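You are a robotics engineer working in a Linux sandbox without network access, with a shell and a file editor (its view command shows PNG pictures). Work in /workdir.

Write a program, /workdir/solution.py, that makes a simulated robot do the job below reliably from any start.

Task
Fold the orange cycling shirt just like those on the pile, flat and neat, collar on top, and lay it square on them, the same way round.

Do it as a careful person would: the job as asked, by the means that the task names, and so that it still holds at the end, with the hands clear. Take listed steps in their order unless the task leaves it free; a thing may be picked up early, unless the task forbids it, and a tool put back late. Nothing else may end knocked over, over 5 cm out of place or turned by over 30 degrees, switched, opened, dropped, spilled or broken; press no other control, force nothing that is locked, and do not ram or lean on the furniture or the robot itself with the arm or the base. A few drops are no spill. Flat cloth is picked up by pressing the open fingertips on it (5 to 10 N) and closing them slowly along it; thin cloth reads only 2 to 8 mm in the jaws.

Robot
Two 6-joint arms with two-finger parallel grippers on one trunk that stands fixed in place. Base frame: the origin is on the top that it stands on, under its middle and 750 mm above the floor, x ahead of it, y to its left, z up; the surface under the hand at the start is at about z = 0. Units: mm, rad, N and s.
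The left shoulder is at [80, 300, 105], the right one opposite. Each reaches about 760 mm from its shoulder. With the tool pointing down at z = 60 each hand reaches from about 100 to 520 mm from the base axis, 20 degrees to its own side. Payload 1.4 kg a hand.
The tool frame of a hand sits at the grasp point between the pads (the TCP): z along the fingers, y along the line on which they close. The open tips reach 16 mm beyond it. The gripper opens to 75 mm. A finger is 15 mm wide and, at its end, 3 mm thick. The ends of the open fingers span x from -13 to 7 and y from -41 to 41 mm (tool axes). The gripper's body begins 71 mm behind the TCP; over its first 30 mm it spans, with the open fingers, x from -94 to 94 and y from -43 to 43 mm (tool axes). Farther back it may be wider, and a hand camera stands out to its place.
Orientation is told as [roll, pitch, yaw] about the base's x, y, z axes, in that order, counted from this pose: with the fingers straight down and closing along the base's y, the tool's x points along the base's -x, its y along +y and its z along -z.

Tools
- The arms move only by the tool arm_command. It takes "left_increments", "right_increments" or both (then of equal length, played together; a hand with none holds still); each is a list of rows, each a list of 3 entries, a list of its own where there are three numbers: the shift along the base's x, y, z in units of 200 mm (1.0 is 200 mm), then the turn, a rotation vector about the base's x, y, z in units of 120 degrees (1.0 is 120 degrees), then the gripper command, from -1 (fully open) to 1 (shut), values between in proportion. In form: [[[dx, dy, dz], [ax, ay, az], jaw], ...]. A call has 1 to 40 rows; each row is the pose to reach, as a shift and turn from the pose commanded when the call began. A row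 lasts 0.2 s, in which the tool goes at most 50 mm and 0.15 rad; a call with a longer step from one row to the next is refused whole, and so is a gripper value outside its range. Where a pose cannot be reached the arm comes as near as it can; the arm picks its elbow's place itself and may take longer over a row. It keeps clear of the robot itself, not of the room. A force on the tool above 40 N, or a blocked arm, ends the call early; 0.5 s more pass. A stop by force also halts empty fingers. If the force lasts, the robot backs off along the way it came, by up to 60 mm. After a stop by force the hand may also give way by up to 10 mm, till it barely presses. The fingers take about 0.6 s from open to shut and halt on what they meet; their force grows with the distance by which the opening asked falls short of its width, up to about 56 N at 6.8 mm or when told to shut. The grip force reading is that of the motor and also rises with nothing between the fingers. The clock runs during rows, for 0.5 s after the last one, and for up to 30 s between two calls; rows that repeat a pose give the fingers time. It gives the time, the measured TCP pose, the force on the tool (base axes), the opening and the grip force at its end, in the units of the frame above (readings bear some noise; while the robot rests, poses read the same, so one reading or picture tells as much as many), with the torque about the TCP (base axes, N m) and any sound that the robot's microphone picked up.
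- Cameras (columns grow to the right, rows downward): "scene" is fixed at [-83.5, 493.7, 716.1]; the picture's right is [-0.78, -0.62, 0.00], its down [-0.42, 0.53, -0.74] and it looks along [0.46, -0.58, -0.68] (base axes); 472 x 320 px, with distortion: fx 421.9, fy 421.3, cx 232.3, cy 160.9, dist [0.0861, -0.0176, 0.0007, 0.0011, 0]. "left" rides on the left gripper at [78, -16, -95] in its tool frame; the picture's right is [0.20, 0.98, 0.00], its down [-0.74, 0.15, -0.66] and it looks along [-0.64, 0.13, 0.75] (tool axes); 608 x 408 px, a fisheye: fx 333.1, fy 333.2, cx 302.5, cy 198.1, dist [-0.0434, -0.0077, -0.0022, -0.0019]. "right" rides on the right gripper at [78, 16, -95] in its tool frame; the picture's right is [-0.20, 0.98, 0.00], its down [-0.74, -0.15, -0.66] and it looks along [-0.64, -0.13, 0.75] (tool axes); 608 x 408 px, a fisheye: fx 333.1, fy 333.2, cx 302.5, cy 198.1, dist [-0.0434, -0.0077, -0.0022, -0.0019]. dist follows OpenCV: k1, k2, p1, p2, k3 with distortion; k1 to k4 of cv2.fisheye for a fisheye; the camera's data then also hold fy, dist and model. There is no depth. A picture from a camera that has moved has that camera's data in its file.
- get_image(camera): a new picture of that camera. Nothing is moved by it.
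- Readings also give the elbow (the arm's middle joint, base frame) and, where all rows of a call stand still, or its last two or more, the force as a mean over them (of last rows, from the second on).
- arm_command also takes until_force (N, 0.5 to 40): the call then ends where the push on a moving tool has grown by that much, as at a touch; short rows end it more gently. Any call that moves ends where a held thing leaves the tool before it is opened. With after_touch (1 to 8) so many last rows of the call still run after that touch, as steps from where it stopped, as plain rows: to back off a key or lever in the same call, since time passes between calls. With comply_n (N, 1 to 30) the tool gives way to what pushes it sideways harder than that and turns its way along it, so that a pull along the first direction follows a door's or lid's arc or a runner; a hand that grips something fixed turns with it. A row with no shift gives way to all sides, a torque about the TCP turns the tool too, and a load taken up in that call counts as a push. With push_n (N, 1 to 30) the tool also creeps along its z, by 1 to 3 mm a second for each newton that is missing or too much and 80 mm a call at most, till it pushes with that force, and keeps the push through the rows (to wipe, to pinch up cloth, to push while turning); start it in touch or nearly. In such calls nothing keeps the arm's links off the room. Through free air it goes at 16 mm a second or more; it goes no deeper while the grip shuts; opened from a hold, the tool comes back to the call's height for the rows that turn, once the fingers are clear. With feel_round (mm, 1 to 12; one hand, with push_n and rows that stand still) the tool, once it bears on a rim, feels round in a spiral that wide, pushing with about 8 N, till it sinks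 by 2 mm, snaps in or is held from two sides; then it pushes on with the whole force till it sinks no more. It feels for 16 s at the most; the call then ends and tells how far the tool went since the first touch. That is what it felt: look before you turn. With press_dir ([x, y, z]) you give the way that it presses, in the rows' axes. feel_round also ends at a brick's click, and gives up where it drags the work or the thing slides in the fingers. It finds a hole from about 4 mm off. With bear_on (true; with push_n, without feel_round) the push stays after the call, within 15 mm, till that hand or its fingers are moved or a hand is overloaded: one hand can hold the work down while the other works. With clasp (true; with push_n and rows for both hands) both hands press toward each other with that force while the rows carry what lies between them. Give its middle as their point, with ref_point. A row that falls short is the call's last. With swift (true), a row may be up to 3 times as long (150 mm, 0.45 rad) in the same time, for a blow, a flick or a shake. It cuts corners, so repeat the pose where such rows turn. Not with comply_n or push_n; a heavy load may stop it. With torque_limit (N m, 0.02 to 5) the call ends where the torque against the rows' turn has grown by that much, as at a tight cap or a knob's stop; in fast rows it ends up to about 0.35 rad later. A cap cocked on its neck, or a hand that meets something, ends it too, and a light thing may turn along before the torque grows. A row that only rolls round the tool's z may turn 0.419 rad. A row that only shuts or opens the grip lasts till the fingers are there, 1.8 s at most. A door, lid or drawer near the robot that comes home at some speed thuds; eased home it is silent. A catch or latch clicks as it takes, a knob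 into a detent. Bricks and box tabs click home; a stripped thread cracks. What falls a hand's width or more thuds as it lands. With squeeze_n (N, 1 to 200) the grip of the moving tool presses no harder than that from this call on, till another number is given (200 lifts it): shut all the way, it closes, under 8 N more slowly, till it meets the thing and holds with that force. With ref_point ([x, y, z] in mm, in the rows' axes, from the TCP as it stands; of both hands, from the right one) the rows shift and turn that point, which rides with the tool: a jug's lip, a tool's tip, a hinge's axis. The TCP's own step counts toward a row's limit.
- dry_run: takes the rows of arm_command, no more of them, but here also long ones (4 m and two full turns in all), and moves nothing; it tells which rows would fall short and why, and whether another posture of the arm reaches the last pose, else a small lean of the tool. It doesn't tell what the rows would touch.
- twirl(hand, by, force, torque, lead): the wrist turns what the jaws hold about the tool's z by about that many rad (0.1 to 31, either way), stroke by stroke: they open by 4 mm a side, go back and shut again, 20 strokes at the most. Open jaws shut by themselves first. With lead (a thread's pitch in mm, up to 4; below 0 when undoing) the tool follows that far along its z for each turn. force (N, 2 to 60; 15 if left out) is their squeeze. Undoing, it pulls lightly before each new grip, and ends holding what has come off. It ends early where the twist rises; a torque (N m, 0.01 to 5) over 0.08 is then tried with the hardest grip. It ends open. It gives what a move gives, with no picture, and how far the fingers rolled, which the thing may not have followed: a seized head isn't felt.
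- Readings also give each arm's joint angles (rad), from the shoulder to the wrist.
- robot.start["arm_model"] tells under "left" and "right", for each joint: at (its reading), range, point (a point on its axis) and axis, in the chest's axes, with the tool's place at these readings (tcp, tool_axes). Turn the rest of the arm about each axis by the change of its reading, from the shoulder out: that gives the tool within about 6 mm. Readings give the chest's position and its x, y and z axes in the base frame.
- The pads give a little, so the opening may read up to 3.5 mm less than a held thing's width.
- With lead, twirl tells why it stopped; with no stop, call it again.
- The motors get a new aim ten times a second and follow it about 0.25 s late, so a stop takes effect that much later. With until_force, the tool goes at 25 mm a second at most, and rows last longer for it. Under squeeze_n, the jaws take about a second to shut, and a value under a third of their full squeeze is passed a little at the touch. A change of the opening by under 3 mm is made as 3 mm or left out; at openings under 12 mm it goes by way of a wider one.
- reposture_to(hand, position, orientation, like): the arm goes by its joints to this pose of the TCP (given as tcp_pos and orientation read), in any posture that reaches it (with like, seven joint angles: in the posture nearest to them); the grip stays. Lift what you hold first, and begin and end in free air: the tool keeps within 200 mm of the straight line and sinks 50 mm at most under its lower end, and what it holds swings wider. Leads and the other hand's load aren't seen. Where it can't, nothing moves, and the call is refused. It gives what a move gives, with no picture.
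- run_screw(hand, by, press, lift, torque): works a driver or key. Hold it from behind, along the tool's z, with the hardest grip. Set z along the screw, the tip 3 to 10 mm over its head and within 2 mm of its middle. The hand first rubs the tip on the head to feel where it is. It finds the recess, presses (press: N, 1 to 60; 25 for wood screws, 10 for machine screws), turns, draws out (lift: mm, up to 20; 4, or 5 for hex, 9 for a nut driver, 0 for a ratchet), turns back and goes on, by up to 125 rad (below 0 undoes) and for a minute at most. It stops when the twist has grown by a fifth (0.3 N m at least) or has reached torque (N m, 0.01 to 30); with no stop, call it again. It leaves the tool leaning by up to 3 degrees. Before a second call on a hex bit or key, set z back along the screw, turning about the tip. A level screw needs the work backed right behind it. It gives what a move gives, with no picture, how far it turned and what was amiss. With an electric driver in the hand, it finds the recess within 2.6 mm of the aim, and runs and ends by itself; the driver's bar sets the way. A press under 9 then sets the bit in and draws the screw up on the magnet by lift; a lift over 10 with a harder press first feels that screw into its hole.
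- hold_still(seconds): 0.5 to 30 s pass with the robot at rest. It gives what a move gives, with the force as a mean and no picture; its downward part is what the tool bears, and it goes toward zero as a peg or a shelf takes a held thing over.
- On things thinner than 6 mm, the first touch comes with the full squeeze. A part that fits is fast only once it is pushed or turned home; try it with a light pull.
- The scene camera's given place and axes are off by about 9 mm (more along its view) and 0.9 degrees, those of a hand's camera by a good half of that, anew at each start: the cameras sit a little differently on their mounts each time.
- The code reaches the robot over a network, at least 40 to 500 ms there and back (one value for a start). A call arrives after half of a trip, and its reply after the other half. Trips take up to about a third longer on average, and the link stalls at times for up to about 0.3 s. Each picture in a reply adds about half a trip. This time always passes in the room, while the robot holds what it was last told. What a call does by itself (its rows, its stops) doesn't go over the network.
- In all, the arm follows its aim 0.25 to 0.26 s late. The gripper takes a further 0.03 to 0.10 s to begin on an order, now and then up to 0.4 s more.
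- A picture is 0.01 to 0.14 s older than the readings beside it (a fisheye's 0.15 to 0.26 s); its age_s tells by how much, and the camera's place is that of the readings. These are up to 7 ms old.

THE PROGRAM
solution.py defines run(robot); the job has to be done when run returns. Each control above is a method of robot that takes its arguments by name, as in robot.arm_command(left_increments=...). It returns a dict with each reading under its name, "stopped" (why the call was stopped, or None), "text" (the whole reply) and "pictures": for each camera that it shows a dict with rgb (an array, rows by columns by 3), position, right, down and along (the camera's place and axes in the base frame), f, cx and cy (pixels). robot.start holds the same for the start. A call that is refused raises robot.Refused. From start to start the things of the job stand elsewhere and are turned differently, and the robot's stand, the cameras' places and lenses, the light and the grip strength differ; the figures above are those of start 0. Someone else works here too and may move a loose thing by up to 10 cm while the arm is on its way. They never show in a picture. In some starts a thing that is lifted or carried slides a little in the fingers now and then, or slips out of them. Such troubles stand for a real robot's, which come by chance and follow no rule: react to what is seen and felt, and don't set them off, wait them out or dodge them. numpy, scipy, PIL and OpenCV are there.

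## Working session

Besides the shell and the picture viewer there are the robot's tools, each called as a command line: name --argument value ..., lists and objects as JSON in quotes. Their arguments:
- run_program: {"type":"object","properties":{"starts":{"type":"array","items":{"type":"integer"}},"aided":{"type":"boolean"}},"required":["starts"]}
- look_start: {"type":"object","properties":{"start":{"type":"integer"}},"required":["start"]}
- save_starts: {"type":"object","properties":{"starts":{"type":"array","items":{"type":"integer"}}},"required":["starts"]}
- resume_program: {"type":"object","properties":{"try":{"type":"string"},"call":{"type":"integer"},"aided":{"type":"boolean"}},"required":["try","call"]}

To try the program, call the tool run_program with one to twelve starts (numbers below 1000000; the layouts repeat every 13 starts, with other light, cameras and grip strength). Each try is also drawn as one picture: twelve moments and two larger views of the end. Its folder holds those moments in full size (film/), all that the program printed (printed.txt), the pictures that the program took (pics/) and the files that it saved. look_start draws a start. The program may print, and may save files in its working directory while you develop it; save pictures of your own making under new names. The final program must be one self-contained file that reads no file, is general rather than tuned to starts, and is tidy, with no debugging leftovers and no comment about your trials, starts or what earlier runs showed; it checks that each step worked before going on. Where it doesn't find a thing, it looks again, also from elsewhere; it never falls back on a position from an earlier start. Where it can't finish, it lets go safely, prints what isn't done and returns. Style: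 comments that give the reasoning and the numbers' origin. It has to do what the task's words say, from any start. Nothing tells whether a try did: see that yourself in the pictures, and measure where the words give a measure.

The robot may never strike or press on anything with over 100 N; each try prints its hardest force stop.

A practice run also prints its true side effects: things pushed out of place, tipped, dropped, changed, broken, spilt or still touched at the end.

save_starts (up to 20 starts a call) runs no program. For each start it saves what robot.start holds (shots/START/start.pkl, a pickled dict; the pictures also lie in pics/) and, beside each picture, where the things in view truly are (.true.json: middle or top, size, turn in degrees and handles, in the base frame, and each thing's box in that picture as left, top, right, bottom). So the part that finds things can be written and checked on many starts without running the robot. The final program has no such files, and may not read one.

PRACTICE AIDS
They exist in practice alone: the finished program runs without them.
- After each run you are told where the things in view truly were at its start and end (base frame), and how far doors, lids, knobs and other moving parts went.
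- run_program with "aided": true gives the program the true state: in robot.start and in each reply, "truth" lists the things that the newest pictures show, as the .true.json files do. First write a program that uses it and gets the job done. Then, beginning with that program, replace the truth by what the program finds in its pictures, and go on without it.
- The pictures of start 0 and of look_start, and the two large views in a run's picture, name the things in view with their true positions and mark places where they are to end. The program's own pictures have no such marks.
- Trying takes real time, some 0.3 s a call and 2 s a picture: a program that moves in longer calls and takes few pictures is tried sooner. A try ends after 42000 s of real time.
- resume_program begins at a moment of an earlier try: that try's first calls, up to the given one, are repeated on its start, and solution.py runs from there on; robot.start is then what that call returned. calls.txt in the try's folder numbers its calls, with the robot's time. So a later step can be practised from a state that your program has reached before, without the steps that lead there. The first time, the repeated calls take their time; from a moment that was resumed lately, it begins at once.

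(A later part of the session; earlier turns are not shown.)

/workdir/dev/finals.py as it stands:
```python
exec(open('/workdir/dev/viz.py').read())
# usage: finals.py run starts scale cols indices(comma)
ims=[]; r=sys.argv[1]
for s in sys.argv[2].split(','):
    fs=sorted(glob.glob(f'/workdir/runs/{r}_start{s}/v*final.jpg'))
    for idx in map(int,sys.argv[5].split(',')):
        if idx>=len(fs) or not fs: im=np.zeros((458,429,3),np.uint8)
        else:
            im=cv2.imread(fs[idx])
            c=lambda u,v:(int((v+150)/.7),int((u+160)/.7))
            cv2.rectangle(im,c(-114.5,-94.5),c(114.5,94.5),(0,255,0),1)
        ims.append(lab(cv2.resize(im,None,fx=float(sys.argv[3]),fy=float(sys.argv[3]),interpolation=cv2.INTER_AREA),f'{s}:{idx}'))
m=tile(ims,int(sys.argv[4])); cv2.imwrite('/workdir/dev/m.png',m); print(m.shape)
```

run_program --starts '[52,53,54,55,56,57,58,59,60,61,62,63]' --aided true

```text
start 52: the program ran to its end; ended at 231 s after 130 calls; force stops 0; side effects: none; picture: runs/022_start52/film.png
truly, at the start (base frame, mm): orange cycling shirt middle [280.0, -11.0, 2.0], its own corners (two of the hem, then the upper outer ends) [[526.0, 133.0, 2.0], [495.0, -199.0, 2.0], [143.0, -252.0, 3.0], [189.0, 251.0, 3.0]], the middle of its top edge [78.0, 8.0, 2.0], 100% lying open; folded blue shirt middle [341.0, 448.0, 31.0], turned 63.0 degrees; folded yellow shirt middle [337.0, 455.0, 10.0], turned 60.0 degrees
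truly, at the end (base frame, mm): orange cycling shirt middle [334.0, 457.0, 56.0], its own corners (two of the hem, then the upper outer ends) [[252.0, 435.0, 59.0], [265.0, 527.0, 46.0], [269.0, 418.0, 68.0], [324.0, 539.0, 63.0]], the middle of its top edge [226.0, 502.0, 39.0], 26% lying open; folded blue shirt middle [331.0, 450.0, 31.0], turned 67.0 degrees; folded yellow shirt middle [311.0, 418.0, 10.0], turned 66.0 degrees
truly, parts that move: olive e-bike rear brake lever turns from 0 (shut) to 24 (open) degrees: -0 at the start, -0 to -0 on the way, -0 at the end

start 53: the program ran to its end; ended at 297 s after 161 calls; force stops 0; side effects: none; picture: runs/022_start53/film.png
truly, at the start (base frame, mm): orange cycling shirt middle [297.0, 34.0, 2.0], its own corners (two of the hem, then the upper outer ends) [[529.0, 200.0, 2.0], [528.0, -133.0, 2.0], [182.0, -218.0, 3.0], [183.0, 287.0, 3.0]], the middle of its top edge [94.0, 34.0, 2.0], 100% lying open; folded blue shirt middle [287.0, 499.0, 31.0], turned 101.0 degrees; folded yellow shirt middle [273.0, 498.0, 10.0], turned 99.0 degrees
truly, at the end (base frame, mm): orange cycling shirt middle [288.0, 493.0, 54.0], its own corners (two of the hem, then the upper outer ends) [[238.0, 436.0, 55.0], [231.0, 504.0, 53.0], [237.0, 421.0, 56.0], [206.0, 540.0, 59.0]], the middle of its top edge [168.0, 466.0, 30.0], 28% lying open; folded blue shirt middle [287.0, 493.0, 31.0], turned 103.0 degrees; folded yellow shirt middle [271.0, 485.0, 10.0], turned 99.0 degrees
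truly, parts that move: olive e-bike rear brake lever turns from 0 (shut) to 24 (open) degrees: -0 at the start, -0 to -0 on the way, -0 at the end

start 54: the program ran to its end; ended at 244 s after 126 calls; force stops 0; side effects: none; picture: runs/022_start54/film.png
truly, at the start (base frame, mm): orange cycling shirt middle [274.0, -3.0, 2.0], its own corners (two of the hem, then the upper outer ends) [[509.0, 159.0, 2.0], [502.0, -174.0, 2.0], [154.0, -253.0, 3.0], [164.0, 252.0, 3.0]], the middle of its top edge [71.0, 1.0, 2.0], 100% lying open; folded blue shirt middle [323.0, 481.0, 31.0], turned 121.0 degrees; folded yellow shirt middle [310.0, 486.0, 10.0], turned 118.0 degrees
truly, at the end (base frame, mm): orange cycling shirt middle [307.0, 468.0, 56.0], its own corners (two of the hem, then the upper outer ends) [[275.0, 408.0, 51.0], [197.0, 463.0, 49.0], [276.0, 392.0, 58.0], [226.0, 487.0, 59.0]], the middle of its top edge [212.0, 404.0, 43.0], 27% lying open; folded blue shirt middle [307.0, 458.0, 31.0], turned 121.0 degrees; folded yellow shirt middle [296.0, 460.0, 10.0], turned 120.0 degrees
truly, parts that move: olive e-bike rear brake lever turns from 0 (shut) to 24 (open) degrees: -0 at the start, -0 to -0 on the way, -0 at the end

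start 55: the program ran to its end; ended at 266 s after 160 calls; force stops 0; side effects: none; picture: runs/022_start55/film.png
truly, at the start (base frame, mm): orange cycling shirt middle [297.0, 11.0, 2.0], its own corners (two of the hem, then the upper outer ends) [[521.0, 187.0, 2.0], [535.0, -146.0, 2.0], [193.0, -246.0, 3.0], [172.0, 258.0, 3.0]], the middle of its top edge [94.0, 2.0, 2.0], 100% lying open; folded blue shirt middle [295.0, 458.0, 31.0], turned 63.0 degrees; folded yellow shirt middle [292.0, 465.0, 10.0], turned 60.0 degrees
truly, at the end (base frame, mm): orange cycling shirt middle [315.0, 460.0, 54.0], its own corners (two of the hem, then the upper outer ends) [[227.0, 466.0, 48.0], [278.0, 551.0, 53.0], [237.0, 420.0, 61.0], [288.0, 541.0, 64.0]], the middle of its top edge [208.0, 511.0, 36.0], 27% lying open; folded blue shirt middle [316.0, 462.0, 31.0], turned 64.0 degrees; folded yellow shirt middle [311.0, 462.0, 10.0], turned 61.0 degrees
truly, parts that move: olive e-bike rear brake lever turns from 0 (shut) to 24 (open) degrees: -0 at the start, -0 to -0 on the way, -0 at the end

start 56: the program ran to its end; ended at 243 s after 116 calls; force stops 0; side effects: none; picture: runs/022_start56/film.png
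truly, at the start (base frame, mm): orange cycling shirt middle [429.0, -236.0, 2.0], its own corners (two of the hem, then the upper outer ends) [[448.0, 49.0, 2.0], [705.0, -163.0, 2.0], [552.0, -485.0, 3.0], [162.0, -165.0, 3.0]], the middle of its top edge [301.0, -393.0, 2.0], 100% lying open; folded blue shirt middle [285.0, 125.0, 31.0], turned 130.0 degrees; folded yellow shirt middle [269.0, 127.0, 10.0], turned 128.0 degrees
truly, at the end (base frame, mm): orange cycling shirt middle [284.0, 132.0, 55.0], its own corners (two of the hem, then the upper outer ends) [[242.0, 59.0, 46.0], [188.0, 111.0, 45.0], [286.0, 49.0, 61.0], [201.0, 136.0, 64.0]], the middle of its top edge [197.0, 58.0, 43.0], 25% lying open; olive e-bike rear brake lever middle [9.0, -475.0, 332.0], turned to -0.0 degrees (shut 0.0, open 24.0); folded blue shirt middle [285.0, 125.0, 31.0], turned 130.0 degrees; folded yellow shirt middle [269.0, 127.0, 10.0], turned 128.0 degrees
truly, parts that move: olive e-bike rear brake lever turns from 0 (shut) to 24 (open) degrees: -0 at the start, -0 to -0 on the way, -0 at the end

start 57: the program ran to its end; ended at 240 s after 116 calls; force stops 0; side effects: none; picture: runs/022_start57/film.png
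truly, at the start (base frame, mm): orange cycling shirt middle [410.0, -261.0, 2.0], its own corners (two of the hem, then the upper outer ends) [[453.0, 22.0, 2.0], [691.0, -211.0, 2.0], [510.0, -519.0, 3.0], [149.0, -166.0, 3.0]], the middle of its top edge [268.0, -405.0, 2.0], 100% lying open; folded blue shirt middle [271.0, 107.0, 31.0], turned 139.0 degrees; folded yellow shirt middle [258.0, 101.0, 10.0], turned 136.0 degrees
truly, at the end (base frame, mm): orange cycling shirt middle [278.0, 109.0, 55.0], its own corners (two of the hem, then the upper outer ends) [[263.0, 38.0, 54.0], [177.0, 76.0, 51.0], [297.0, 27.0, 57.0], [191.0, 89.0, 62.0]], the middle of its top edge [209.0, 18.0, 43.0], 27% lying open; folded blue shirt middle [271.0, 107.0, 31.0], turned 139.0 degrees; folded yellow shirt middle [258.0, 101.0, 10.0], turned 136.0 degrees
truly, parts that move: olive e-bike rear brake lever turns from 0 (shut) to 24 (open) degrees: -0 at the start, -0 to -0 on the way, -0 at the end

start 58: the program ran to its end; ended at 234 s after 116 calls; force stops 0; side effects: none; picture: runs/022_start58/film.png
truly, at the start (base frame, mm): orange cycling shirt middle [468.0, -263.0, 2.0], its own corners (two of the hem, then the upper outer ends) [[584.0, -2.0, 2.0], [752.0, -290.0, 2.0], [497.0, -537.0, 2.0], [241.0, -103.0, 3.0]], the middle of its top edge [293.0, -365.0, 2.0], 100% lying open; folded blue shirt middle [270.0, 106.0, 31.0], turned 137.0 degrees; folded yellow shirt middle [257.0, 103.0, 10.0], turned 135.0 degrees
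truly, at the end (base frame, mm): orange cycling shirt middle [271.0, 127.0, 53.0], its own corners (two of the hem, then the upper outer ends) [[263.0, 33.0, 55.0], [159.0, 116.0, 47.0], [271.0, 49.0, 59.0], [186.0, 129.0, 64.0]], the middle of its top edge [182.0, 42.0, 43.0], 30% lying open; olive e-bike rear brake lever middle [9.0, -475.0, 332.0], turned to -0.0 degrees (shut 0.0, open 24.0); folded blue shirt middle [270.0, 107.0, 31.0], turned 137.0 degrees
truly, parts that move: olive e-bike rear brake lever turns from 0 (shut) to 24 (open) degrees: -0 at the start, -0 to -0 on the way, -0 at the end

start 59: the program ran to its end; ended at 311 s after 153 calls; force stops 0; side effects: none; picture: runs/022_start59/film.png
truly, at the start (base frame, mm): orange cycling shirt middle [278.0, -9.0, 2.0], its own corners (two of the hem, then the upper outer ends) [[511.0, 155.0, 2.0], [508.0, -178.0, 2.0], [160.0, -260.0, 3.0], [167.0, 244.0, 3.0]], the middle of its top edge [75.0, -7.0, 2.0], 100% lying open; folded blue shirt middle [282.0, 479.0, 31.0], turned 66.0 degrees; folded yellow shirt middle [277.0, 485.0, 10.0], turned 64.0 degrees
truly, at the end (base frame, mm): orange cycling shirt middle [290.0, 476.0, 55.0], its own corners (two of the hem, then the upper outer ends) [[179.0, 473.0, 47.0], [227.0, 530.0, 48.0], [222.0, 437.0, 51.0], [275.0, 562.0, 58.0]], the middle of its top edge [195.0, 527.0, 43.0], 26% lying open; folded blue shirt middle [291.0, 468.0, 31.0], turned 70.0 degrees

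start 60: the program ran to its end; ended at 248 s after 141 calls; force stops 0; side effects: none; picture: runs/022_start60/film.png
truly, at the start (base frame, mm): orange cycling shirt middle [284.0, -15.0, 2.0], its own corners (two of the hem, then the upper outer ends) [[499.0, 173.0, 2.0], [530.0, -159.0, 2.0], [193.0, -277.0, 3.0], [146.0, 226.0, 3.0]], the middle of its top edge [82.0, -34.0, 2.0], 100% lying open; folded blue shirt middle [338.0, 400.0, 31.0], turned 86.0 degrees; folded yellow shirt middle [328.0, 412.0, 10.0], turned 83.0 degrees
truly, at the end (base frame, mm): orange cycling shirt middle [326.0, 393.0, 58.0], its own corners (two of the hem, then the upper outer ends) [[247.0, 374.0, 44.0], [287.0, 467.0, 52.0], [268.0, 339.0, 68.0], [264.0, 453.0, 58.0]], the middle of its top edge [218.0, 412.0, 43.0], 25% lying open; folded blue shirt middle [327.0, 391.0, 31.0], turned 81.0 degrees; folded yellow shirt middle [317.0, 402.0, 10.0], turned 79.0 degrees
truly, parts that move: olive e-bike rear brake lever turns from 0 (shut) to 24 (open) degrees: -0 at the start, -0 to -0 on the way, -0 at the end

start 61: the program ran to its end; ended at 268 s after 135 calls; force stops 0; side effects: shirt pile was pushed out of place; bike shirt is still touched; picture: runs/022_start61/film.png
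truly, at the start (base frame, mm): orange cycling shirt middle [288.0, 51.0, 2.0], its own corners (two of the hem, then the upper outer ends) [[530.0, 202.0, 2.0], [508.0, -130.0, 2.0], [156.0, -193.0, 3.0], [190.0, 311.0, 3.0]], the middle of its top edge [86.0, 65.0, 2.0], 100% lying open; folded blue shirt middle [333.0, 397.0, 31.0], turned 85.0 degrees; folded yellow shirt middle [323.0, 410.0, 10.0], turned 83.0 degrees
truly, at the end (base frame, mm): orange cycling shirt middle [50.0, 56.0, 42.0], its own corners (two of the hem, then the upper outer ends) [[95.0, 24.0, 43.0], [44.0, 96.0, 26.0], [62.0, 2.0, 34.0], [23.0, 87.0, 20.0]], the middle of its top edge [61.0, 51.0, 2.0], 13% lying open; folded blue shirt middle [176.0, 85.0, 31.0], turned 110.0 degrees; folded yellow shirt middle [165.0, 81.0, 10.0], turned 107.0 degrees
truly, parts that move: olive e-bike rear brake lever turns from 0 (shut) to 24 (open) degrees: -0 at the start, -0 to -0 on the way, -0 at the end
stop lay 1 (left hand): the arm was blocked (forearm on the othe
stop lay 1 (left hand): the arm was blocked (forearm on the othe
stop lay 1 (left hand): the arm was blocked (forearm on the othe
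stop lay 1 (left hand): the arm was blocked (forearm on the othe
Not done: the orange shirt is no longer to be seen
Not done: the cloth is out of reach

start 62: the program ran to its end; ended at 255 s after 116 calls; force stops 0; side effects: none; picture: runs/022_start62/film.png
truly, at the start (base frame, mm): orange cycling shirt middle [448.0, -278.0, 2.0], its own corners (two of the hem, then the upper outer ends) [[526.0, -3.0, 2.0], [733.0, -264.0, 2.0], [516.0, -546.0, 3.0], [202.0, -151.0, 3.0]], the middle of its top edge [290.0, -404.0, 2.0], 100% lying open; folded blue shirt middle [266.0, 142.0, 31.0], turned 139.0 degrees; folded yellow shirt middle [253.0, 136.0, 10.0], turned 136.0 degrees
truly, at the end (base frame, mm): orange cycling shirt middle [277.0, 155.0, 55.0], its own corners (two of the hem, then the upper outer ends) [[251.0, 103.0, 55.0], [191.0, 136.0, 46.0], [272.0, 74.0, 55.0], [190.0, 141.0, 58.0]], the middle of its top edge [198.0, 60.0, 43.0], 26% lying open; folded blue shirt middle [266.0, 142.0, 31.0], turned 139.0 degrees; folded yellow shirt middle [253.0, 136.0, 10.0], turned 136.0 degrees; olive e-bike rear brake lever middle [9.0, -475.0, 332.0], turned to -0.0 degrees (shut 0.0, open 24.0)
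truly, parts that move: olive e-bike rear brake lever turns from 0 (shut) to 24 (open) degrees: -0 at the start, -0 to -0 on the way, -0 at the end

start 63: the program ran to its end; ended at 222 s after 124 calls; force stops 0; side effects: none; picture: runs/022_start63/film.png
truly, at the start (base frame, mm): orange cycling shirt middle [431.0, -251.0, 2.0], its own corners (two of the hem, then the upper outer ends) [[508.0, 24.0, 2.0], [716.0, -235.0, 2.0], [500.0, -519.0, 3.0], [184.0, -126.0, 3.0]], the middle of its top edge [273.0, -378.0, 2.0], 100% lying open; folded blue shirt middle [240.0, 99.0, 31.0], turned 129.0 degrees; folded yellow shirt middle [224.0, 103.0, 10.0], turned 126.0 degrees
truly, at the end (base frame, mm): orange cycling shirt middle [236.0, 108.0, 56.0], its own corners (two of the hem, then the upper outer ends) [[175.0, 36.0, 43.0], [157.0, 95.0, 55.0], [221.0, 29.0, 61.0], [149.0, 126.0, 61.0]], the middle of its top edge [143.0, 42.0, 42.0], 26% lying open; folded blue shirt middle [240.0, 99.0, 31.0], turned 129.0 degrees; folded yellow shirt middle [224.0, 103.0, 10.0], turned 126.0 degrees
truly, parts that move: olive e-bike rear brake lever turns from 0 (shut) to 24 (open) degrees: -0 at the start, -0 to -0 on the way, -0 at the end
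```

```bash
cd /workdir && python3 dev/meas.py 022; python3 dev/finals.py 022 52,53,54,55,56,57,58,59,60,61,62,63 0.72 6 0; grep -h "VARIANT\|FAILED\|BARE\|MISFIT\|PACKET" runs/022_start*/log.txt | head -120
```

```text
s53 L [-88 -92 -92 -88 -80 -79] R [93 95 93 89 87 83] box u -130 120 v -92 95 size 187 x 249 fill 0.89 wide:0,vh:64
s56 L [-74 -85 -77 -73 -75 -79] R [99 97 93 87 83 80] box u -123 110 v -85 99 size 182 x 231 fill 0.86 wide:0,vh:64
s59 L [-94 -91 -83 -78 -74 -69] R [101  97  96  93  91  81] box u -131 98 v -95 102 size 196 x 225 fill 0.84 wide:0,vh:64
s62 L [-84 -87 -88 -85 -81 -79] R [88 90 94 85 77 79] box u -119 128 v -89 96 size 185 x 245 fill 0.85 wide:0,vh:64
s52 L [-82 -88 -80 -78 -81 -82] R [101  99  94  90  87  86] box u -123 105 v -88 101 size 188 x 229 fill 0.87 wide:4,vh:70
s55 L [-92 -94 -93 -85 -86 -85] R [90 91 87 84 82 81] box u -128 107 v -94 91 size 185 x 235 fill 0.90 wide:4,vh:70
s58 L [-69 -97 -96 -90 -81 -78] R [111 113 111 103  98  94] box u -119 123 v -99 113 size 211 x 243 fill 0.82 wide:4,vh:70
start61 - substring not found
s54 L [-86 -86 -84 -78 -80 -78] R [107 107 100  93  87  84] box u -123 112 v -86 108 size 195 x 235 fill 0.85 wide:7,vh:60
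s57 L [-103 -101  -97  -89  -84  -78] R [79 89 89 84 77 80] box u -121 117 v -103 89 size 189 x 230 fill 0.88 wide:7,vh:60
s60 L [-84 -86 -79 -75 -75 -76] R [97 94 98 86 82 81] box u -124 110 v -88 98 size 189 x 228 fill 0.84 wide:7,vh:60
s63 L [-75 -72 -70 -71 -76 -79] R [112 108 103  93  83  76] box u -123 118 v -79 112 size 185 x 233 fill 0.85 wide:7,vh:60
(664, 1866, 3)
VARIANT {'wide': 4, 'vh': 70}
PACKET right [245.  23.] -15.0 226.0 179.0
PACKET right [ 404. -161.] 185.1 225.0 176.0
BARE [8.37 0.  ]
PACKET left [322. 105.] 19.1 226.0 172.0
MISFIT [-10. -11.  -9.  -5.] [ 7. 10.  6. 10.  2. -3.] [-9.41  5.56] -0.04
PACKET left [330. 463.] -24.3 225.0 173.0
VARIANT {'wide': 0, 'vh': 64}
PACKET left [259.  71.] -9.1 237.0 161.0
PACKET right [ 400. -174.] 164.6 234.0 161.0
BARE [ 3.54 10.25]
PACKET right [345.  82.] 2.7 246.0 176.0
MISFIT [-17. -20.   9.   8.] [ 2. -2. 10.  5.  2. -5.] [-4.95  1.79] -0.01
PACKET left [325. 149.] 19.2 240.0 173.0
PACKET left [396. 184.] 28.2 243.0 174.0
PACKET left [287. 487.] 12.0 240.0 175.0
VARIANT {'wide': 7, 'vh': 60}
PACKET left [221. -26.] -11.0 234.0 168.0
PACKET right [ 408. -175.] 172.3 226.0 167.0
BARE [ 0.   15.81]
PACKET left [339. 191.] 338.3 233.0 177.0
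MISFIT [-12. -12.   2.  -1.] [ 3. 10. 11. 19.  7. -4.] [-5.31  7.6 ] -0.05
PACKET left [296. 465.] 389.0 234.0 177.0
VARIANT {'wide': 4, 'vh': 70}
PACKET right [233.  53.] 5.1 231.0 173.0
PACKET right [ 397. -167.] 185.7 231.0 168.0
BARE [ 8.42 10.6 ]
PACKET right [315.  69.] 17.5 231.0 174.0
MISFIT [-16. -14.  -5.  -4.] [-5. -0.  3.  1. -5. -9.] [-9.29 -2.1 ] -0.0
PACKET left [349. 453.] -27.0 230.0 174.0
PACKET left [308. 474.] -25.5 231.0 174.0
VARIANT {'wide': 0, 'vh': 64}
PACKET right [ 296. -197.] 37.9 226.0 157.0
PACKET right [ 389. -115.] 210.6 228.0 157.0
BARE [11.32 23.16]
PACKET left [280. 125.] 38.7 229.0 166.0
MISFIT [-13.  -4.  -1.   0.] [ 3. 13. 10. 10.  3. -6.] [-5.15  6.83] -0.03
VARIANT {'wide': 7, 'vh': 60}
PACKET right [ 310. -196.] 34.2 228.0 163.0
PACKET right [ 420. -131.] 191.4 229.0 163.0
BARE [19.38  1.89]
PACKET left [280. 104.] 51.6 228.0 175.0
MISFIT [-1. -9.  7.  1.] [-15.  -5.   7.  -1.  -1.  -8.] [-1.66 -3.65] 0.05
VARIANT {'wide': 4, 'vh': 70}
PACKET right [ 288. -204.] 36.8 234.0 171.0
PACKET right [ 420. -134.] 190.5 236.0 170.0
BARE [18.05  0.18]
PACKET left [275. 115.] 42.4 237.0 189.0
MISFIT [-0.  2. 15. 14.] [17. -5.  7. 25. 18.  8.] [4.31 9.42] -0.08
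VARIANT {'wide': 0, 'vh': 64}
PACKET right [234.   3.] 2.6 222.0 169.0
PACKET right [ 393. -158.] 184.6 219.0 168.0
BARE [6.3 1.5]
PACKET right [311.  80.] 11.7 225.0 177.0
MISFIT [-15.  -5. -17. -12.] [-5.  9. 15.  9.  5.  0.] [-16.79   6.23] 0.04
PACKET left [328. 473.] -10.9 225.0 177.0
PACKET left [271. 491.] -15.8 225.0 178.0
VARIANT {'wide': 7, 'vh': 60}
PACKET right [237. -17.] 8.1 222.0 161.0
PACKET right [ 407. -150.] 180.7 223.0 162.0
BARE [6.76 5.22]
PACKET left [318. 114.] 2.4 227.0 167.0
MISFIT [-13.  -3.  -7.  -1.] [ 1. 13. 15.  5. -1. -9.] [-7.51  4.92] -0.01
PACKET left [315. 192.] 2.9 228.0 167.0
PACKET left [318. 401.] -7.4 228.0 168.0
VARIANT {'wide': 4, 'vh': 70}
PACKET left [249.  63.] -10.8 228.0 166.0
PACKET right [ 392. -164.] 190.4 224.0 165.0
BARE [ 8.02 12.74]
FAILED lay
VARIANT {'wide': 0, 'vh': 64}
PACKET right [ 273. -174.] 29.4 237.0 158.0
PACKET right [ 392. -114.] 210.9 239.0 156.0
BARE [ 8.47 19.47]
PACKET left [279. 139.] 45.8 242.0 168.0
MISFIT [-8. -9. 19. 16.] [ 5.  2.  7. -2. -0. -8.] [3.66 0.72] -0.03
VARIANT {'wide': 7, 'vh': 60}
PACKET right [ 308. -212.] 34.1 221.0 161.0
PACKET right [ 390. -103.] 208.4 225.0 161.0
BARE [14.22 19.86]
PACKET left [224. 111.] 34.9 229.0 167.0
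MISFIT [-9. -2. -6.  7.] [13. 16. 10. 22.  9. -7.] [-4.71 11.38] -0.12
```

View /workdir/dev/m.png

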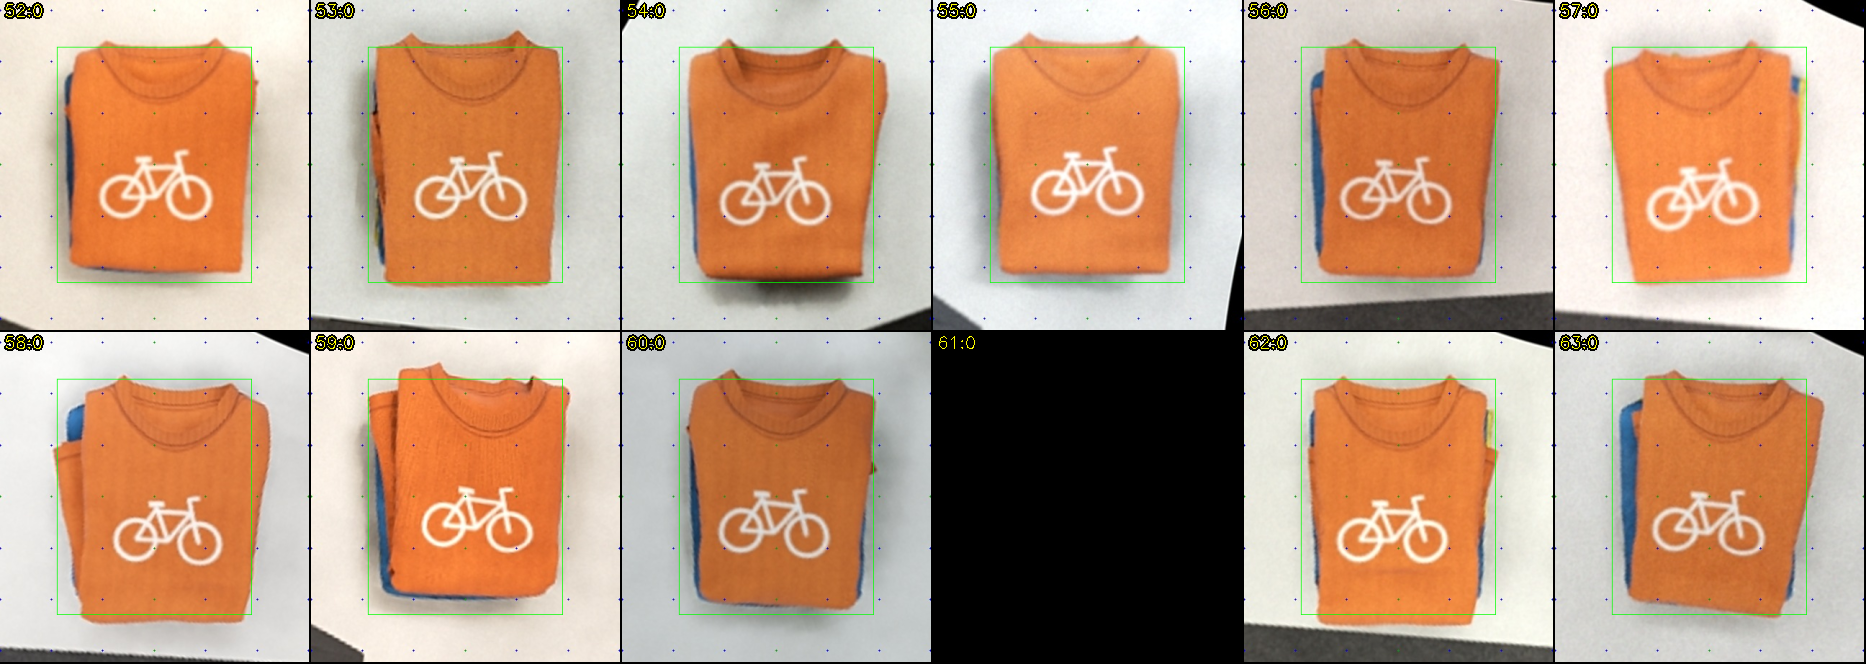

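```bash
cd /workdir && awk '/== lay/{f=1} f' runs/022_start61/log.txt | cut -c1-230 | head -90; grep -n "PILE\|GOAL\|LAYSTRAIN" runs/022_start61/log.txt
```

```text
== lay
CORNERS 0.38 62.0
  PLANDETAIL [ 279. -122.    2.] [ 302. -244.    2.] sep 124 gap 40 9 8 -21/  7 cam 0.9  21/  7 cam-0.9 [ 1.1  0.6  1.5  0.7  1.6 -0.3] [ 0.1 -0.1  2.4  0.8  1.2 -1.6]
  PLANDETAIL [ 282. -119.   56.] [ 305. -245.   56.] sep 128 gap 38 9 8 -23/  5 cam 0.9  17/  7 cam-1.0 [ 1.1  0.5  1.4  0.8  1.5 -0.3] [ 0.2 -0.2  2.2  1.   1.3 -1.6]
  PLANDETAIL [ 302. -116.  153.] [ 325. -241.  153.] sep 128 gap 59 9 8 -29/  6 cam 0.9  15/ 12 cam-1.0 [ 1.1  0.5  1.1  1.   1.5 -0.4] [ 0.2 -0.2  1.8  1.3  1.3 -1.6]
  PLANDETAIL [ 336. -109.  261.] [ 358. -235.  261.] sep 128 gap 89 11 11 -40/ 11 cam 0.8  14/ 25 cam-1.0 [ 1.   0.4  0.8  1.1  1.5 -0.5] [ 0.2 -0.2  1.4  1.4  1.3 -1.6]
  PLANDETAIL [281. -29. 261.] [ 300. -156.  261.] sep 128 gap 74 9 9 -27/  7 cam 0.9  26/ 18 cam-0.9 [ 1.   0.3  0.8  1.5  1.5 -0.5] [ 0.5 -0.2  1.5  1.4  1.3 -1.3]
  PLANDETAIL [225.  54. 261.] [239. -74. 261.] sep 128 gap 62 9 9 -24/  6 cam 0.9  32/  7 cam-0.9 [ 1.  -0.   1.2  1.5  1.5 -0.5] [ 0.8 -0.1  1.4  1.4  1.2 -0.9]
  PLANDETAIL [172. 132. 261.] [180.   6. 261.] sep 126 gap 64 9 9 -24/ 14 cam 0.9  31/  0 cam-0.9 [ 1.2 -0.4  1.6  1.5  1.7 -0.7] [ 1.1  0.   1.2  1.4  1.3 -0.5]
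  PLANDETAIL [171. 134. 148.] [180.   6. 148.] sep 128 gap 33 8 9 -19/-13 cam 0.9  17/  8 cam-1.0 [ 0.7 -0.2  1.9  1.4  1.2 -0.7] [ 1.3  0.   1.6  1.1  1.6 -0.4]
  PLANDETAIL [234. 138. 150.] [243.  11. 150.] sep 128 gap 42 9 9 -22/ -5 cam 0.9  20/ 10 cam-0.9 [ 0.6 -0.2  1.8  1.3  1.2 -0.8] [ 1.1  0.1  1.6  1.1  1.5 -0.6]
  PLANDETAIL [273. 141. 144.] [282.  13. 144.] sep 128 gap 38 9 9 -21/ -1 cam 0.9  21/  8 cam-0.9 [ 0.5 -0.1  1.8  1.3  1.3 -0.9] [ 1.   0.2  1.5  1.1  1.5 -0.7]
  PLANDETAIL [315. 144. 125.] [324.  16. 125.] sep 128 gap 36 9 9 -20/  0 cam 0.9  21/  7 cam-0.9 [ 0.5 -0.   1.8  1.2  1.3 -1. ] [ 0.9  0.3  1.4  1.1  1.4 -0.8]
  PLANDETAIL [345. 146. 101.] [354.  19. 101.] sep 128 gap 34 9 9 -19/  0 cam 0.9  21/  5 cam-0.9 [ 0.4  0.1  1.7  1.1  1.3 -1. ] [ 0.8  0.4  1.4  1.   1.4 -0.8]
  PLANDETAIL [366. 148.  75.] [375.  20.  75.] sep 128 gap 33 9 9 -18/ -0 cam 0.9  20/  4 cam-0.9 [ 0.4  0.2  1.7  1.1  1.3 -1.1] [ 0.8  0.5  1.3  1.   1.4 -0.9]
  PLANDETAIL [378. 149.  54.] [388.  21.  54.] sep 128 gap 32 9 9 -18/ -1 cam 0.9  20/  3 cam-0.9 [ 0.4  0.3  1.7  1.   1.3 -1.1] [ 0.7  0.6  1.3  1.   1.3 -0.9]
PLAN lr 20.9
 t=193.8 r n=11 tip [ 303. -246.  113.] err [ 2. -2.  1.] lean 22 hd -170 F [1.9 0.7 0.9] gap 44.6 q [ 0.1 -0.3  2.   1.2  1.2 -1.6] sw  
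 t=196.4 l n=8 tip [ 279. -121.  114.] err [-0.  0.  2.] lean 28 hd 11 F [-0.4  2.1 -1.7] gap 44.6 q [ 1.1  0.5  1.3  0.9  1.6 -0.3] sw  
 t=197.7 l n=2 tip [ 280. -125.   64.] err [ 0. -4.  7.] lean 25 hd 11 F [-0.3 -1.1  1.6] gap 44.6 q [ 1.1  0.5  1.3  0.8  1.6 -0.3]   
 t=197.7 r n=2 tip [ 303. -245.   60.] err [ 1. -1.  3.] lean 22 hd -170 F [1.  0.2 2.6] gap 44.6 q [ 0.1 -0.2  2.2  1.   1.2 -1.6]   
INPLACE left 95 [-5.94 -4.62] 0.98
INPLACE right 117 [ 0.78 -1.8 ] 0.92
 t=200.3 l n=1 tip [ 275. -124.   41.] err [ 2. -2.  7.] lean 24 hd 11 F [ 0.8 -1.2  1.9] gap 44.6 q [ 1.1  0.6  1.4  0.8  1.6 -0.3]   
 t=200.3 r n=1 tip [ 302. -245.   36.] err [ 0. -1.  2.] lean 21 hd -170 F [0.4 0.8 1.9] gap 44.6 q [ 0.1 -0.2  2.3  0.9  1.2 -1.6]   
 t=202.4 l n=5 tip [ 276. -126.   14.] err [ 3. -3. 13.] lean 24 hd 11 F [ 0.9 -1.6  4.2] gap 44.6 q [ 1.1  0.6  1.5  0.7  1.6 -0.3]   
 t=202.4 r n=5 tip [ 305. -244.    7.] err [3. 0. 6.] lean 22 hd -170 F [-2.2  0.1  4.6] gap 44.6 q [ 0.1 -0.1  2.3  0.8  1.2 -1.6]   
 t=206.9 l n=17 tip [ 277. -123.   12.] err [ 20. -31.  40.] lean 23 hd 11 F [ 0.6 -1.6  8.6] gap 6.8 q [ 1.1  0.6  1.5  0.7  1.6 -0.3]   
 t=206.9 r n=17 tip [ 310. -244.    9.] err [29.  7. 15.] lean 22 hd -170 F [1.6 0.7 9.7] gap 5.7 q [ 0.1 -0.1  2.3  0.8  1.2 -1.6]   
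 t=209.0 l n=5 tip [ 277. -124.   22.] err [ 4. -2. -3.] lean 23 hd 11 F [ 1.  -0.9 -0.6] gap 6.5 q [ 1.1  0.6  1.4  0.7  1.6 -0.3]   
 t=209.0 r n=5 tip [ 299. -245.   22.] err [-2.  0. -4.] lean 22 hd -170 F [ 0.4  0.2 -1. ] gap 5.7 q [ 0.1 -0.1  2.3  0.9  1.2 -1.6]   
GAP lay 6.5 5.7
 t=212.3 l n=11 tip [ 332. -115.  254.] err [-0. -6. -8.] lean 42 hd 10 F [ 3.7 -6.   4.1] gap 6.5 q [ 1.   0.5  0.8  1.1  1.5 -0.5]   
 t=212.3 r n=11 tip [ 356. -234.  259.] err [-2.  2. -2.] lean 29 hd -169 F [-0.5  0.3 -2.6] gap 5.4 q [ 0.2 -0.2  1.4  1.4  1.3 -1.6]   
 t=216.3 l n=15 tip [171. 130. 262.] err [-1. -2.  1.] lean 29 hd -10 F [ 0.1 -1.4  1.8] gap 6.5 q [ 1.2 -0.4  1.6  1.5  1.7 -0.6]   
 t=216.3 r n=15 tip [179.   7. 261.] err [-1.  0. -0.] lean 31 hd -174 F [-1.  -2.2 -2.9] gap 5.4 q [ 1.1  0.   1.2  1.4  1.3 -0.5]   
BARE [ 8.02 12.74]
 t=219.2 l n=25 tip [171. 133. 215.] err [-216.  -17.  163.] lean 20 hd -6 F [-1.6 -0.5  0.9] gap 6.5 q [ 1.  -0.4  1.7  1.5  1.5 -0.7]   SHORT  row 4 (row 4: the arm would meet the other arm; short by 15.0 mm and 0.087 rad)
 t=219.2 r n=25 tip [184.  12. 216.] err [-200.   -5.  160.] lean 26 hd -174 F [2.3 1.9 2.8] gap 5.4 q [ 1.2  0.   1.4  1.3  1.4 -0.5]   SHORT  row 4 (row 4: the arm would meet the other arm; short by 15.0 mm and 0.087 rad)
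STOPPED the robot held the arm back 7
 t=220.3 l n=21 tip [171. 134. 215.] err [-217.  -17.  163.] lean 20 hd -6 F [-0.1 -0.6 -0.7] gap 6.5 q [ 1.  -0.4  1.7  1.5  1.5 -0.7]  stopped in row 1 (left hand): the arm was blocked (forearm on the other arm); the commanded p
 t=220.3 r n=21 tip [185.  12. 216.] err [-200.   -6.  160.] lean 26 hd -174 F [ 0.3  0.  -0.6] gap 5.4 q [ 1.2  0.   1.4  1.3  1.4 -0.5]  stopped in row 1 (left hand): the arm was blocked (forearm on the other arm); the commanded
STOPPED stopped in row 1 (left hand): the arm was blocked (forearm on the other arm); the commanded pose is now the measured one 7
 t=221.5 l n=22 tip [170. 135. 213.] err [-218.  -16.  161.] lean 20 hd -6 F [-2.2 -0.6  0.8] gap 6.5 q [ 1.  -0.4  1.7  1.5  1.5 -0.7]   SHORT  row 1 (row 1: the arm would meet the other arm; short by 10.0 mm and 0.052 rad)
 t=221.5 r n=22 tip [187.  14. 213.] err [-197.   -4.  157.] lean 26 hd -175 F [2.5 1.4 1.8] gap 5.4 q [ 1.2  0.   1.4  1.3  1.4 -0.5]   SHORT  row 1 (row 1: the arm would meet the other arm; short by 10.0 mm and 0.052 rad)
STOPPED the robot held the arm back 7
 t=222.5 l n=35 tip [170. 135. 213.] err [-96. 261. 200.] lean 20 hd -6 F [-0.5  0.   0.8] gap 6.5 q [ 1.  -0.4  1.7  1.5  1.5 -0.7]  stopped in row 1 (left hand): the arm was blocked (forearm on the other arm); the commanded pose
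 t=222.5 r n=35 tip [188.  15. 213.] err [-99. 255. 197.] lean 27 hd -175 F [0.6 0.3 0. ] gap 5.4 q [ 1.2  0.   1.4  1.3  1.4 -0.5]  stopped in row 1 (left hand): the arm was blocked (forearm on the other arm); the commanded pose 
 t=224.9 l n=6 tip [175. 137.  80.] err [5. 2. 5.] lean 13 hd -5 F [3.5 2.4 1.6] gap 6.5 q [ 1.1 -0.4  2.2  1.   1.6 -0.6]   
 t=224.9 r n=6 tip [180.   9.  80.] err [-8. -5.  5.] lean 28 hd -175 F [-2.8 -1.5  1.6] gap 5.4 q [ 1.   0.1  1.9  0.9  1.2 -0.5]   
 t=226.9 l n=4 tip [170. 138.  87.] err [ 1.  3. -3.] lean 12 hd -6 F [-0.4  2.1 -2.9] gap 30.5 q [ 1.1 -0.4  2.2  1.1  1.6 -0.6]   
 t=226.9 r n=4 tip [185.  12.  84.] err [-3. -2. -5.] lean 28 hd -175 F [-1.   0.  -1.9] gap 30.2 q [ 1.   0.1  1.8  0.9  1.2 -0.5]   
 t=228.4 l n=2 tip [166. 151. 133.] err [-0.  2. -1.] lean 10 hd -8 F [-0.7 -0.6 -2.5] gap 30.5 q [ 1.  -0.4  2.   1.3  1.5 -0.7]   
 t=228.4 r n=2 tip [188.  -0. 130.] err [-3.  0. -5.] lean 30 hd -176 F [ 0.  -0.5 -2.8] gap 30.2 q [ 1.   0.   1.8  1.   1.2 -0.5]   
FAILED lay
 t=230.6 l n=7 tip [321. 444. 220.] err [-0.  1.  0.] lean 26 hd 118 F [-2.3 -1.4 -3.9] gap 30.5 q [-0.5 -0.1  1.5  1.3  1.6 -0. ] sw  
 t=233.1 r n=8 tip [343.  28. 364.] err [-3.  1.  1.] lean 43 hd 16 F [-2.5 -1.7 -3.5] gap 0.0 q [0.6 0.2 0.8 1.4 1.3 1.9] sw  
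PILE [314.  90.] 172.3 219.0 179.0 42.0
LAYSTRAIN [84.87]
 t=235.5 r n=4 tip [ 423. -224.  408.] err [-2.  5.  2.] lean 47 hd -24 F [ 1.8 -0.4  0.2] gap 0.0 q [0.1 0.  0.9 1.4 1.5 1.9] sw  
 t=239.6 r n=12 tip [ 390. -303.  437.] err [ 2.  0. -1.] lean 52 hd -140 F [ 2.  -1.1  1.9] gap 0.0 q [ 0.2 -0.1  0.9  1.4  1.7 -1.9] sw  
 t=243.5 r n=11 tip [ 396. -154.  416.] err [-1. -1. -1.] lean 49 hd -14 F [-1.8  0.4 -4.9] gap 0.0 q [ 0.2 -0.   0.9  1.4  1.3  1.9] sw  
Traceback (most recent call last):
  File "solution.py", line 1558, in run
    step()
    ~~~~^^
  File "solution.py", line 1542, in run
    self.stack()
    ~~~~~~~~~~^^
  File "solution.py", line 1500, in stack
    self.watch_packet()
    ~~~~~~~~~~~~~~~~~^^
  File "solution.py", line 1169, in watch_packet
    view = self.see_shirt(packet.frame.origin + 170 * RING, packet.height + 9)
  File "solution.py", line 1153, in see_shirt
    raise Trouble("the orange shirt is no longer to be seen")
<run_path>.Trouble: the orange shirt is no longer to be seen

STEPS 593.31 238.64
== push_pile
GOAL [  0. 180.   3.] [137.72  65.57] -156.75
PLAN l 22.7
  PLANDETAIL [464.  88.  -0.] reach 457 lean 1 hd 84 [0.45 1.01 0.77 1.37 1.56 0.34]
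  PLANDETAIL [446.  90.  -0.] reach 440 lean 4 hd 84 [0.45 1.01 0.77 1.43 1.54 0.34]
  PLANDETAIL [373. 116.   0.] reach 363 lean 21 hd 93 [0.41 0.92 1.06 1.5  1.41 0.43]
  PLANDETAIL [307. 128.   0.] reach 301 lean 17 hd 103 [0.42 0.54 1.67 1.18 1.39 0.62]
  PLANDETAIL [240. 129.   0.] reach 248 lean 17 hd 113 [0.47 0.28 2.05 1.01 1.34 0.85]
 t=247.0 r n=6 tip [ 352. -360.  219.] err [ 1.  1. -0.] lean 25 hd 78 F [1.6 0.2 2. ] gap 0.0 q [-0.2 -0.1  1.5  1.3  1.6  0. ] sw  
 t=249.5 l n=5 tip [459.  86. 140.] err [-5. -2.  5.] lean 16 hd 83 F [-6.5  4.5 -3.5] gap 74.2 q [0.5 0.7 0.8 1.4 1.6 0.4] sw  
 t=250.9 l n=2 tip [462.  86.  82.] err [-3. -2.  3.] lean 8 hd 84 F [-4.5  2.8 -1.9] gap 74.2 q [0.5 0.8 0.8 1.4 1.6 0.4]   
17:PILE [318. 403.] 357.0 219.0 179.0 42.0
105:PILE [322. 409.] 358.3 219.0 179.0 42.0
106:LAYSTRAIN [376.37]
107:GOAL [ 400. -160.] 180.0 42.38
126:PILE [321. 410.] 358.4 219.0 179.0 42.0
127:LAYSTRAIN [377.06]
130:GOAL [  3. 330.   0.] [311.91  79.8 ] -1.62
158:PILE [309.  80.] 4.1 219.0 179.0 42.0
159:LAYSTRAIN [0.]
220:PILE [314.  90.] 172.3 219.0 179.0 42.0
221:LAYSTRAIN [84.87]
243:GOAL [  0. 180.   3.] [137.72  65.57] -156.75
266:PILE [176.  91.] 18.2 219.0 179.0 42.0
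269:GOAL [  0. 150.  -2.] [323.03 115.51] 1.04
```

```bash
cd /workdir && awk '/== push_pile/{f=1} /== lay/{f=0} f' runs/022_start52/log.txt | cut -c1-200 | head -120
```

```text
== push_pile
GOAL [  3. 360.   2.] [315.11  99.18] 15.42
PLAN l 16.4
  PLANDETAIL [392. 571.  -0.] reach 429 lean 6 hd 156 [-0.74  0.97  0.85  1.42  1.52  0.4 ]
  PLANDETAIL [384. 555.  -0.] reach 412 lean 9 hd 156 [-0.73  0.94  0.93  1.42  1.5   0.4 ]
  PLANDETAIL [345. 492.  -0.] reach 343 lean 22 hd 161 [-0.74  0.81  1.25  1.42  1.39  0.47]
  PLANDETAIL [317. 436.   0.] reach 291 lean 17 hd 168 [-0.69  0.49  1.74  1.15  1.39  0.65]
  PLANDETAIL [296. 377.   0.] reach 248 lean 17 hd 175 [-0.61  0.28  2.05  1.01  1.34  0.85]
  PLANDETAIL [282. 316.   0.] reach 223 lean 17 hd -178 [-0.46  0.08  2.29  0.91  1.3   1.12]
  PLANDETAIL [276. 254.   0.] reach 221 lean 17 hd -171 [-0.22 -0.1   2.46  0.8   1.27  1.49]
  PLANDETAIL [277. 191.   0.] reach 243 lean 22 hd -165 [ 0.04 -0.2   2.58  0.64  1.21  1.9 ]
 t=140.4 l n=6 tip [391. 572. 137.] err [-1.  0.  2.] lean 12 hd 156 F [2.7 2.2 2.6] gap 73.7 q [-0.7  0.6  0.9  1.4  1.6  0.4] sw  
 t=141.5 l n=2 tip [392. 571.  87.] err [-0. -0.  7.] lean 5 hd 156 F [-4.  -1.4 -0.3] gap 73.7 q [-0.7  0.7  0.9  1.4  1.6  0.4]   
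 t=143.9 l n=8 tip [394. 571.   3.] err [ 1. -0.  6.] lean 5 hd 156 F [ 0.4 -0.4  0.9] gap 73.7 q [-0.7  0.9  0.9  1.4  1.5  0.4]   
 t=144.8 l n=1 tip [394. 572.  -2.] err [ 1. -3. 14.] lean 6 hd 156 F [-4.1 -4.5  2.3] gap 73.7 q [-0.7  1.   0.9  1.4  1.5  0.4]   
 t=145.9 l n=2 tip [392. 568.   5.] err [-0. -2. -9.] lean 6 hd 156 F [ 0.7  0.9 -1.9] gap 73.7 q [-0.7  0.9  0.9  1.4  1.5  0.4]   
 t=147.0 l n=2 tip [384. 555.  -1.] err [-0.  1. -3.] lean 9 hd 155 F [3.  2.9 0.2] gap 73.7 q [-0.7  0.9  0.9  1.4  1.5  0.4]   
PUSHING 1.81 -2.06 1.81
 t=148.7 l n=5 tip [348. 495.   3.] err [ 2.  3. -5.] lean 19 hd 161 F [0.9 1.6 0.6] gap 73.7 q [-0.7  0.8  1.3  1.4  1.4  0.5]   
PUSHING 1.81 -0.36 4.51
 t=150.2 l n=4 tip [318. 440.   8.] err [ 1.  4. -1.] lean 17 hd 168 F [ 3.7  4.7 -0.4] gap 73.7 q [-0.7  0.5  1.7  1.2  1.4  0.7]   
PUSHING 1.81 5.12 6.02
 t=151.8 l n=4 tip [298. 382.   6.] err [ 2.  5. -0.] lean 16 hd 175 F [2.6 3.1 0.9] gap 73.7 q [-0.6  0.3  2.   1.   1.3  0.8]   
PUSHING 1.81 3.45 3.7
 t=153.3 l n=4 tip [284. 321.   3.] err [ 1.  4. -2.] lean 16 hd -178 F [1.6 3.  0.8] gap 73.7 q [-0.5  0.1  2.3  0.9  1.3  1.1]   
PUSHING 1.81 0.42 2.55
 t=154.8 l n=4 tip [280. 258.   7.] err [3. 4. 0.] lean 16 hd -172 F [3.1 2.6 1.6] gap 73.7 q [-0.2 -0.1  2.4  0.8  1.3  1.5]   
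PUSHING 1.81 3.83 3.52
 t=156.2 l n=4 tip [282. 193.   8.] err [5. 2. 2.] lean 22 hd -164 F [ 2.8  1.8 -0.9] gap 73.7 q [ 0.  -0.2  2.5  0.7  1.2  1.9]   
PUSHING 1.81 3.88 2.11
 t=158.0 l n=5 tip [274. 217. 121.] err [-2. -1. -5.] lean 21 hd -164 F [-1.4  0.2 -2.7] gap 73.7 q [-0.1 -0.4  2.2  1.2  1.2  1.8]   
 t=159.5 l n=4 tip [380. 120. 416.] err [-3. -0. -1.] lean 50 hd -172 F [-2.1  0.3 -4.6] gap 0.0 q [ 0.3 -0.   0.9  1.4  1.3  1.9] sw  
PILE [333. 103.] 21.4 221.0 177.0 42.0
LAYSTRAIN [27.19]
 t=161.6 l n=5 tip [321. 444. 215.] err [ 1.  1. -3.] lean 25 hd 119 F [2.1 0.1 1.6] gap 0.0 q [-0.5 -0.1  1.5  1.3  1.6 -0. ] sw  
 t=163.3 r n=5 tip [ 468. -186.  360.] err [ 1. -4.  1.] lean 43 hd 0 F [ 0.7 -0.5  0.7] gap 0.0 q [0.  0.2 0.8 1.4 1.2 1.6] sw  
PACKET right [ 404. -161.] 185.1 225.0 176.0
== push_pile
GOAL [  1. 360.  -2.] [327.49 455.41] -19.81
PLAN l 19.4
  PLANDETAIL [368. -21.  -0.] reach 445 lean 3 hd 20 [ 0.85  1.01  0.77  1.42  1.6  -0.37]
  PLANDETAIL [362.  -4.  -0.] reach 428 lean 6 hd 20 [ 0.84  0.97  0.85  1.42  1.62 -0.37]
  PLANDETAIL [327.  62.  -0.] reach 358 lean 19 hd 14 [ 0.85  0.83  1.18  1.42  1.72 -0.45]
  PLANDETAIL [304. 120.   0.] reach 303 lean 17 hd 8 [ 0.82  0.55  1.65  1.19  1.74 -0.6 ]
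  PLANDETAIL [287. 180.   0.] reach 257 lean 17 hd 1 [ 0.75  0.33  1.97  1.05  1.79 -0.78]
  PLANDETAIL [278. 242.   0.] reach 226 lean 17 hd -6 [ 0.63  0.13  2.23  0.94  1.83 -1.03]
  PLANDETAIL [277. 304.   0.] reach 217 lean 17 hd -13 [ 0.42 -0.06  2.43  0.83  1.87 -1.37]
  PLANDETAIL [283. 367.   0.] reach 233 lean 22 hd -20 [ 0.17 -0.18  2.56  0.69  1.95 -1.76]
 t=207.1 l n=9 tip [366. -21. 139.] err [-2. -0.  4.] lean 14 hd 20 F [-1.   0.9  0.8] gap 73.7 q [ 0.8  0.6  0.8  1.4  1.6 -0.4] sw  
 t=208.2 l n=2 tip [368. -21.  84.] err [-0. -0.  4.] lean 7 hd 20 F [ 2.  -1.6  0.7] gap 73.7 q [ 0.8  0.8  0.8  1.4  1.6 -0.4]   
 t=210.6 l n=8 tip [368. -22.   2.] err [-0. -0.  6.] lean 3 hd 20 F [-1.4  1.6  0.4] gap 73.7 q [ 0.8  1.   0.8  1.4  1.6 -0.4]   
 t=211.6 l n=1 tip [368. -22.  -2.] err [ 1.  1. 14.] lean 3 hd 20 F [-2.1  4.2  2.8] gap 73.7 q [ 0.8  1.   0.8  1.4  1.6 -0.4]   
 t=212.7 l n=2 tip [368. -19.   6.] err [-0.  1. -8.] lean 3 hd 20 F [ 2.7 -3.5 -0.6] gap 73.7 q [ 0.8  1.   0.8  1.4  1.6 -0.4]   
 t=213.7 l n=2 tip [361.  -6.   0.] err [-1. -2. -3.] lean 6 hd 20 F [ 3.1 -5.2 -0.6] gap 73.7 q [ 0.8  1.   0.8  1.4  1.6 -0.4]   
PUSHING 2.46 -1.01 2.46
 t=215.4 l n=5 tip [330.  55.   0.] err [ 3. -6. -7.] lean 16 hd 14 F [ 2.8 -4.7 -1. ] gap 73.7 q [ 0.8  0.8  1.2  1.4  1.7 -0.5]   
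PUSHING 2.46 -2.56 4.89
 t=216.9 l n=4 tip [305. 113.   7.] err [ 1. -7. -4.] lean 16 hd 8 F [ 2.9 -4.   0.1] gap 73.7 q [ 0.8  0.6  1.6  1.2  1.7 -0.6]   
PUSHING 2.46 3.98 8.41
 t=218.4 l n=4 tip [287. 172.   7.] err [ 0. -7. -4.] lean 16 hd 1 F [ 1.4 -3.5  0.6] gap 73.7 q [ 0.8  0.3  1.9  1.1  1.8 -0.8]   
PUSHING 2.46 3.89 7.35
 t=219.9 l n=4 tip [283. 230.  13.] err [  5. -12.   3.] lean 15 hd -6 F [-1.9 -5.1  6. ] gap 73.7 q [ 0.6  0.1  2.2  1.   1.8 -1. ]   
PUSHING 2.46 9.91 6.35
 t=221.4 l n=4 tip [282. 295.  16.] err [ 4. -9.  3.] lean 16 hd -13 F [ 0.4 -4.6  6. ] gap 73.7 q [ 0.4 -0.1  2.4  0.9  1.8 -1.4]   
PUSHING 2.46 12.76 9.35
 t=222.9 l n=4 tip [285. 364.  19.] err [ 3. -3.  3.] lean 21 hd -20 F [ 0.1 -4.4  4.7] gap 73.7 q [ 0.2 -0.2  2.5  0.8  1.9 -1.7]   
PUSHING 2.46 15.14 12.35
 t=224.7 l n=5 tip [274. 341. 132.] err [-2. -0. -4.] lean 21 hd -20 F [-0.4  0.8 -3.1] gap 73.7 q [ 0.3 -0.3  2.1  1.4  1.9 -1.6]   
 t=228.2 l n=14 tip [344. 536. 414.] err [-0.  1. -3.] lean 50 hd -103 F [ 0.6  0.4 -1.4] gap 0.0 q [-0.9 -0.   0.9  1.4  1.3  1.9] sw  
PACKET left [330. 463.] -24.3 225.0 173.0
HOME [-10.94  -1.02] 0.07
 t=230.6 l n=7 tip [322. 444. 219.] err [ 1.  2. -0.] lean 25 hd 119 F [0.6 0.3 2.4] gap 0.0 q [-0.5 -0.1  1.5  1.3  1.6 -0. ] sw  
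real 3077
```

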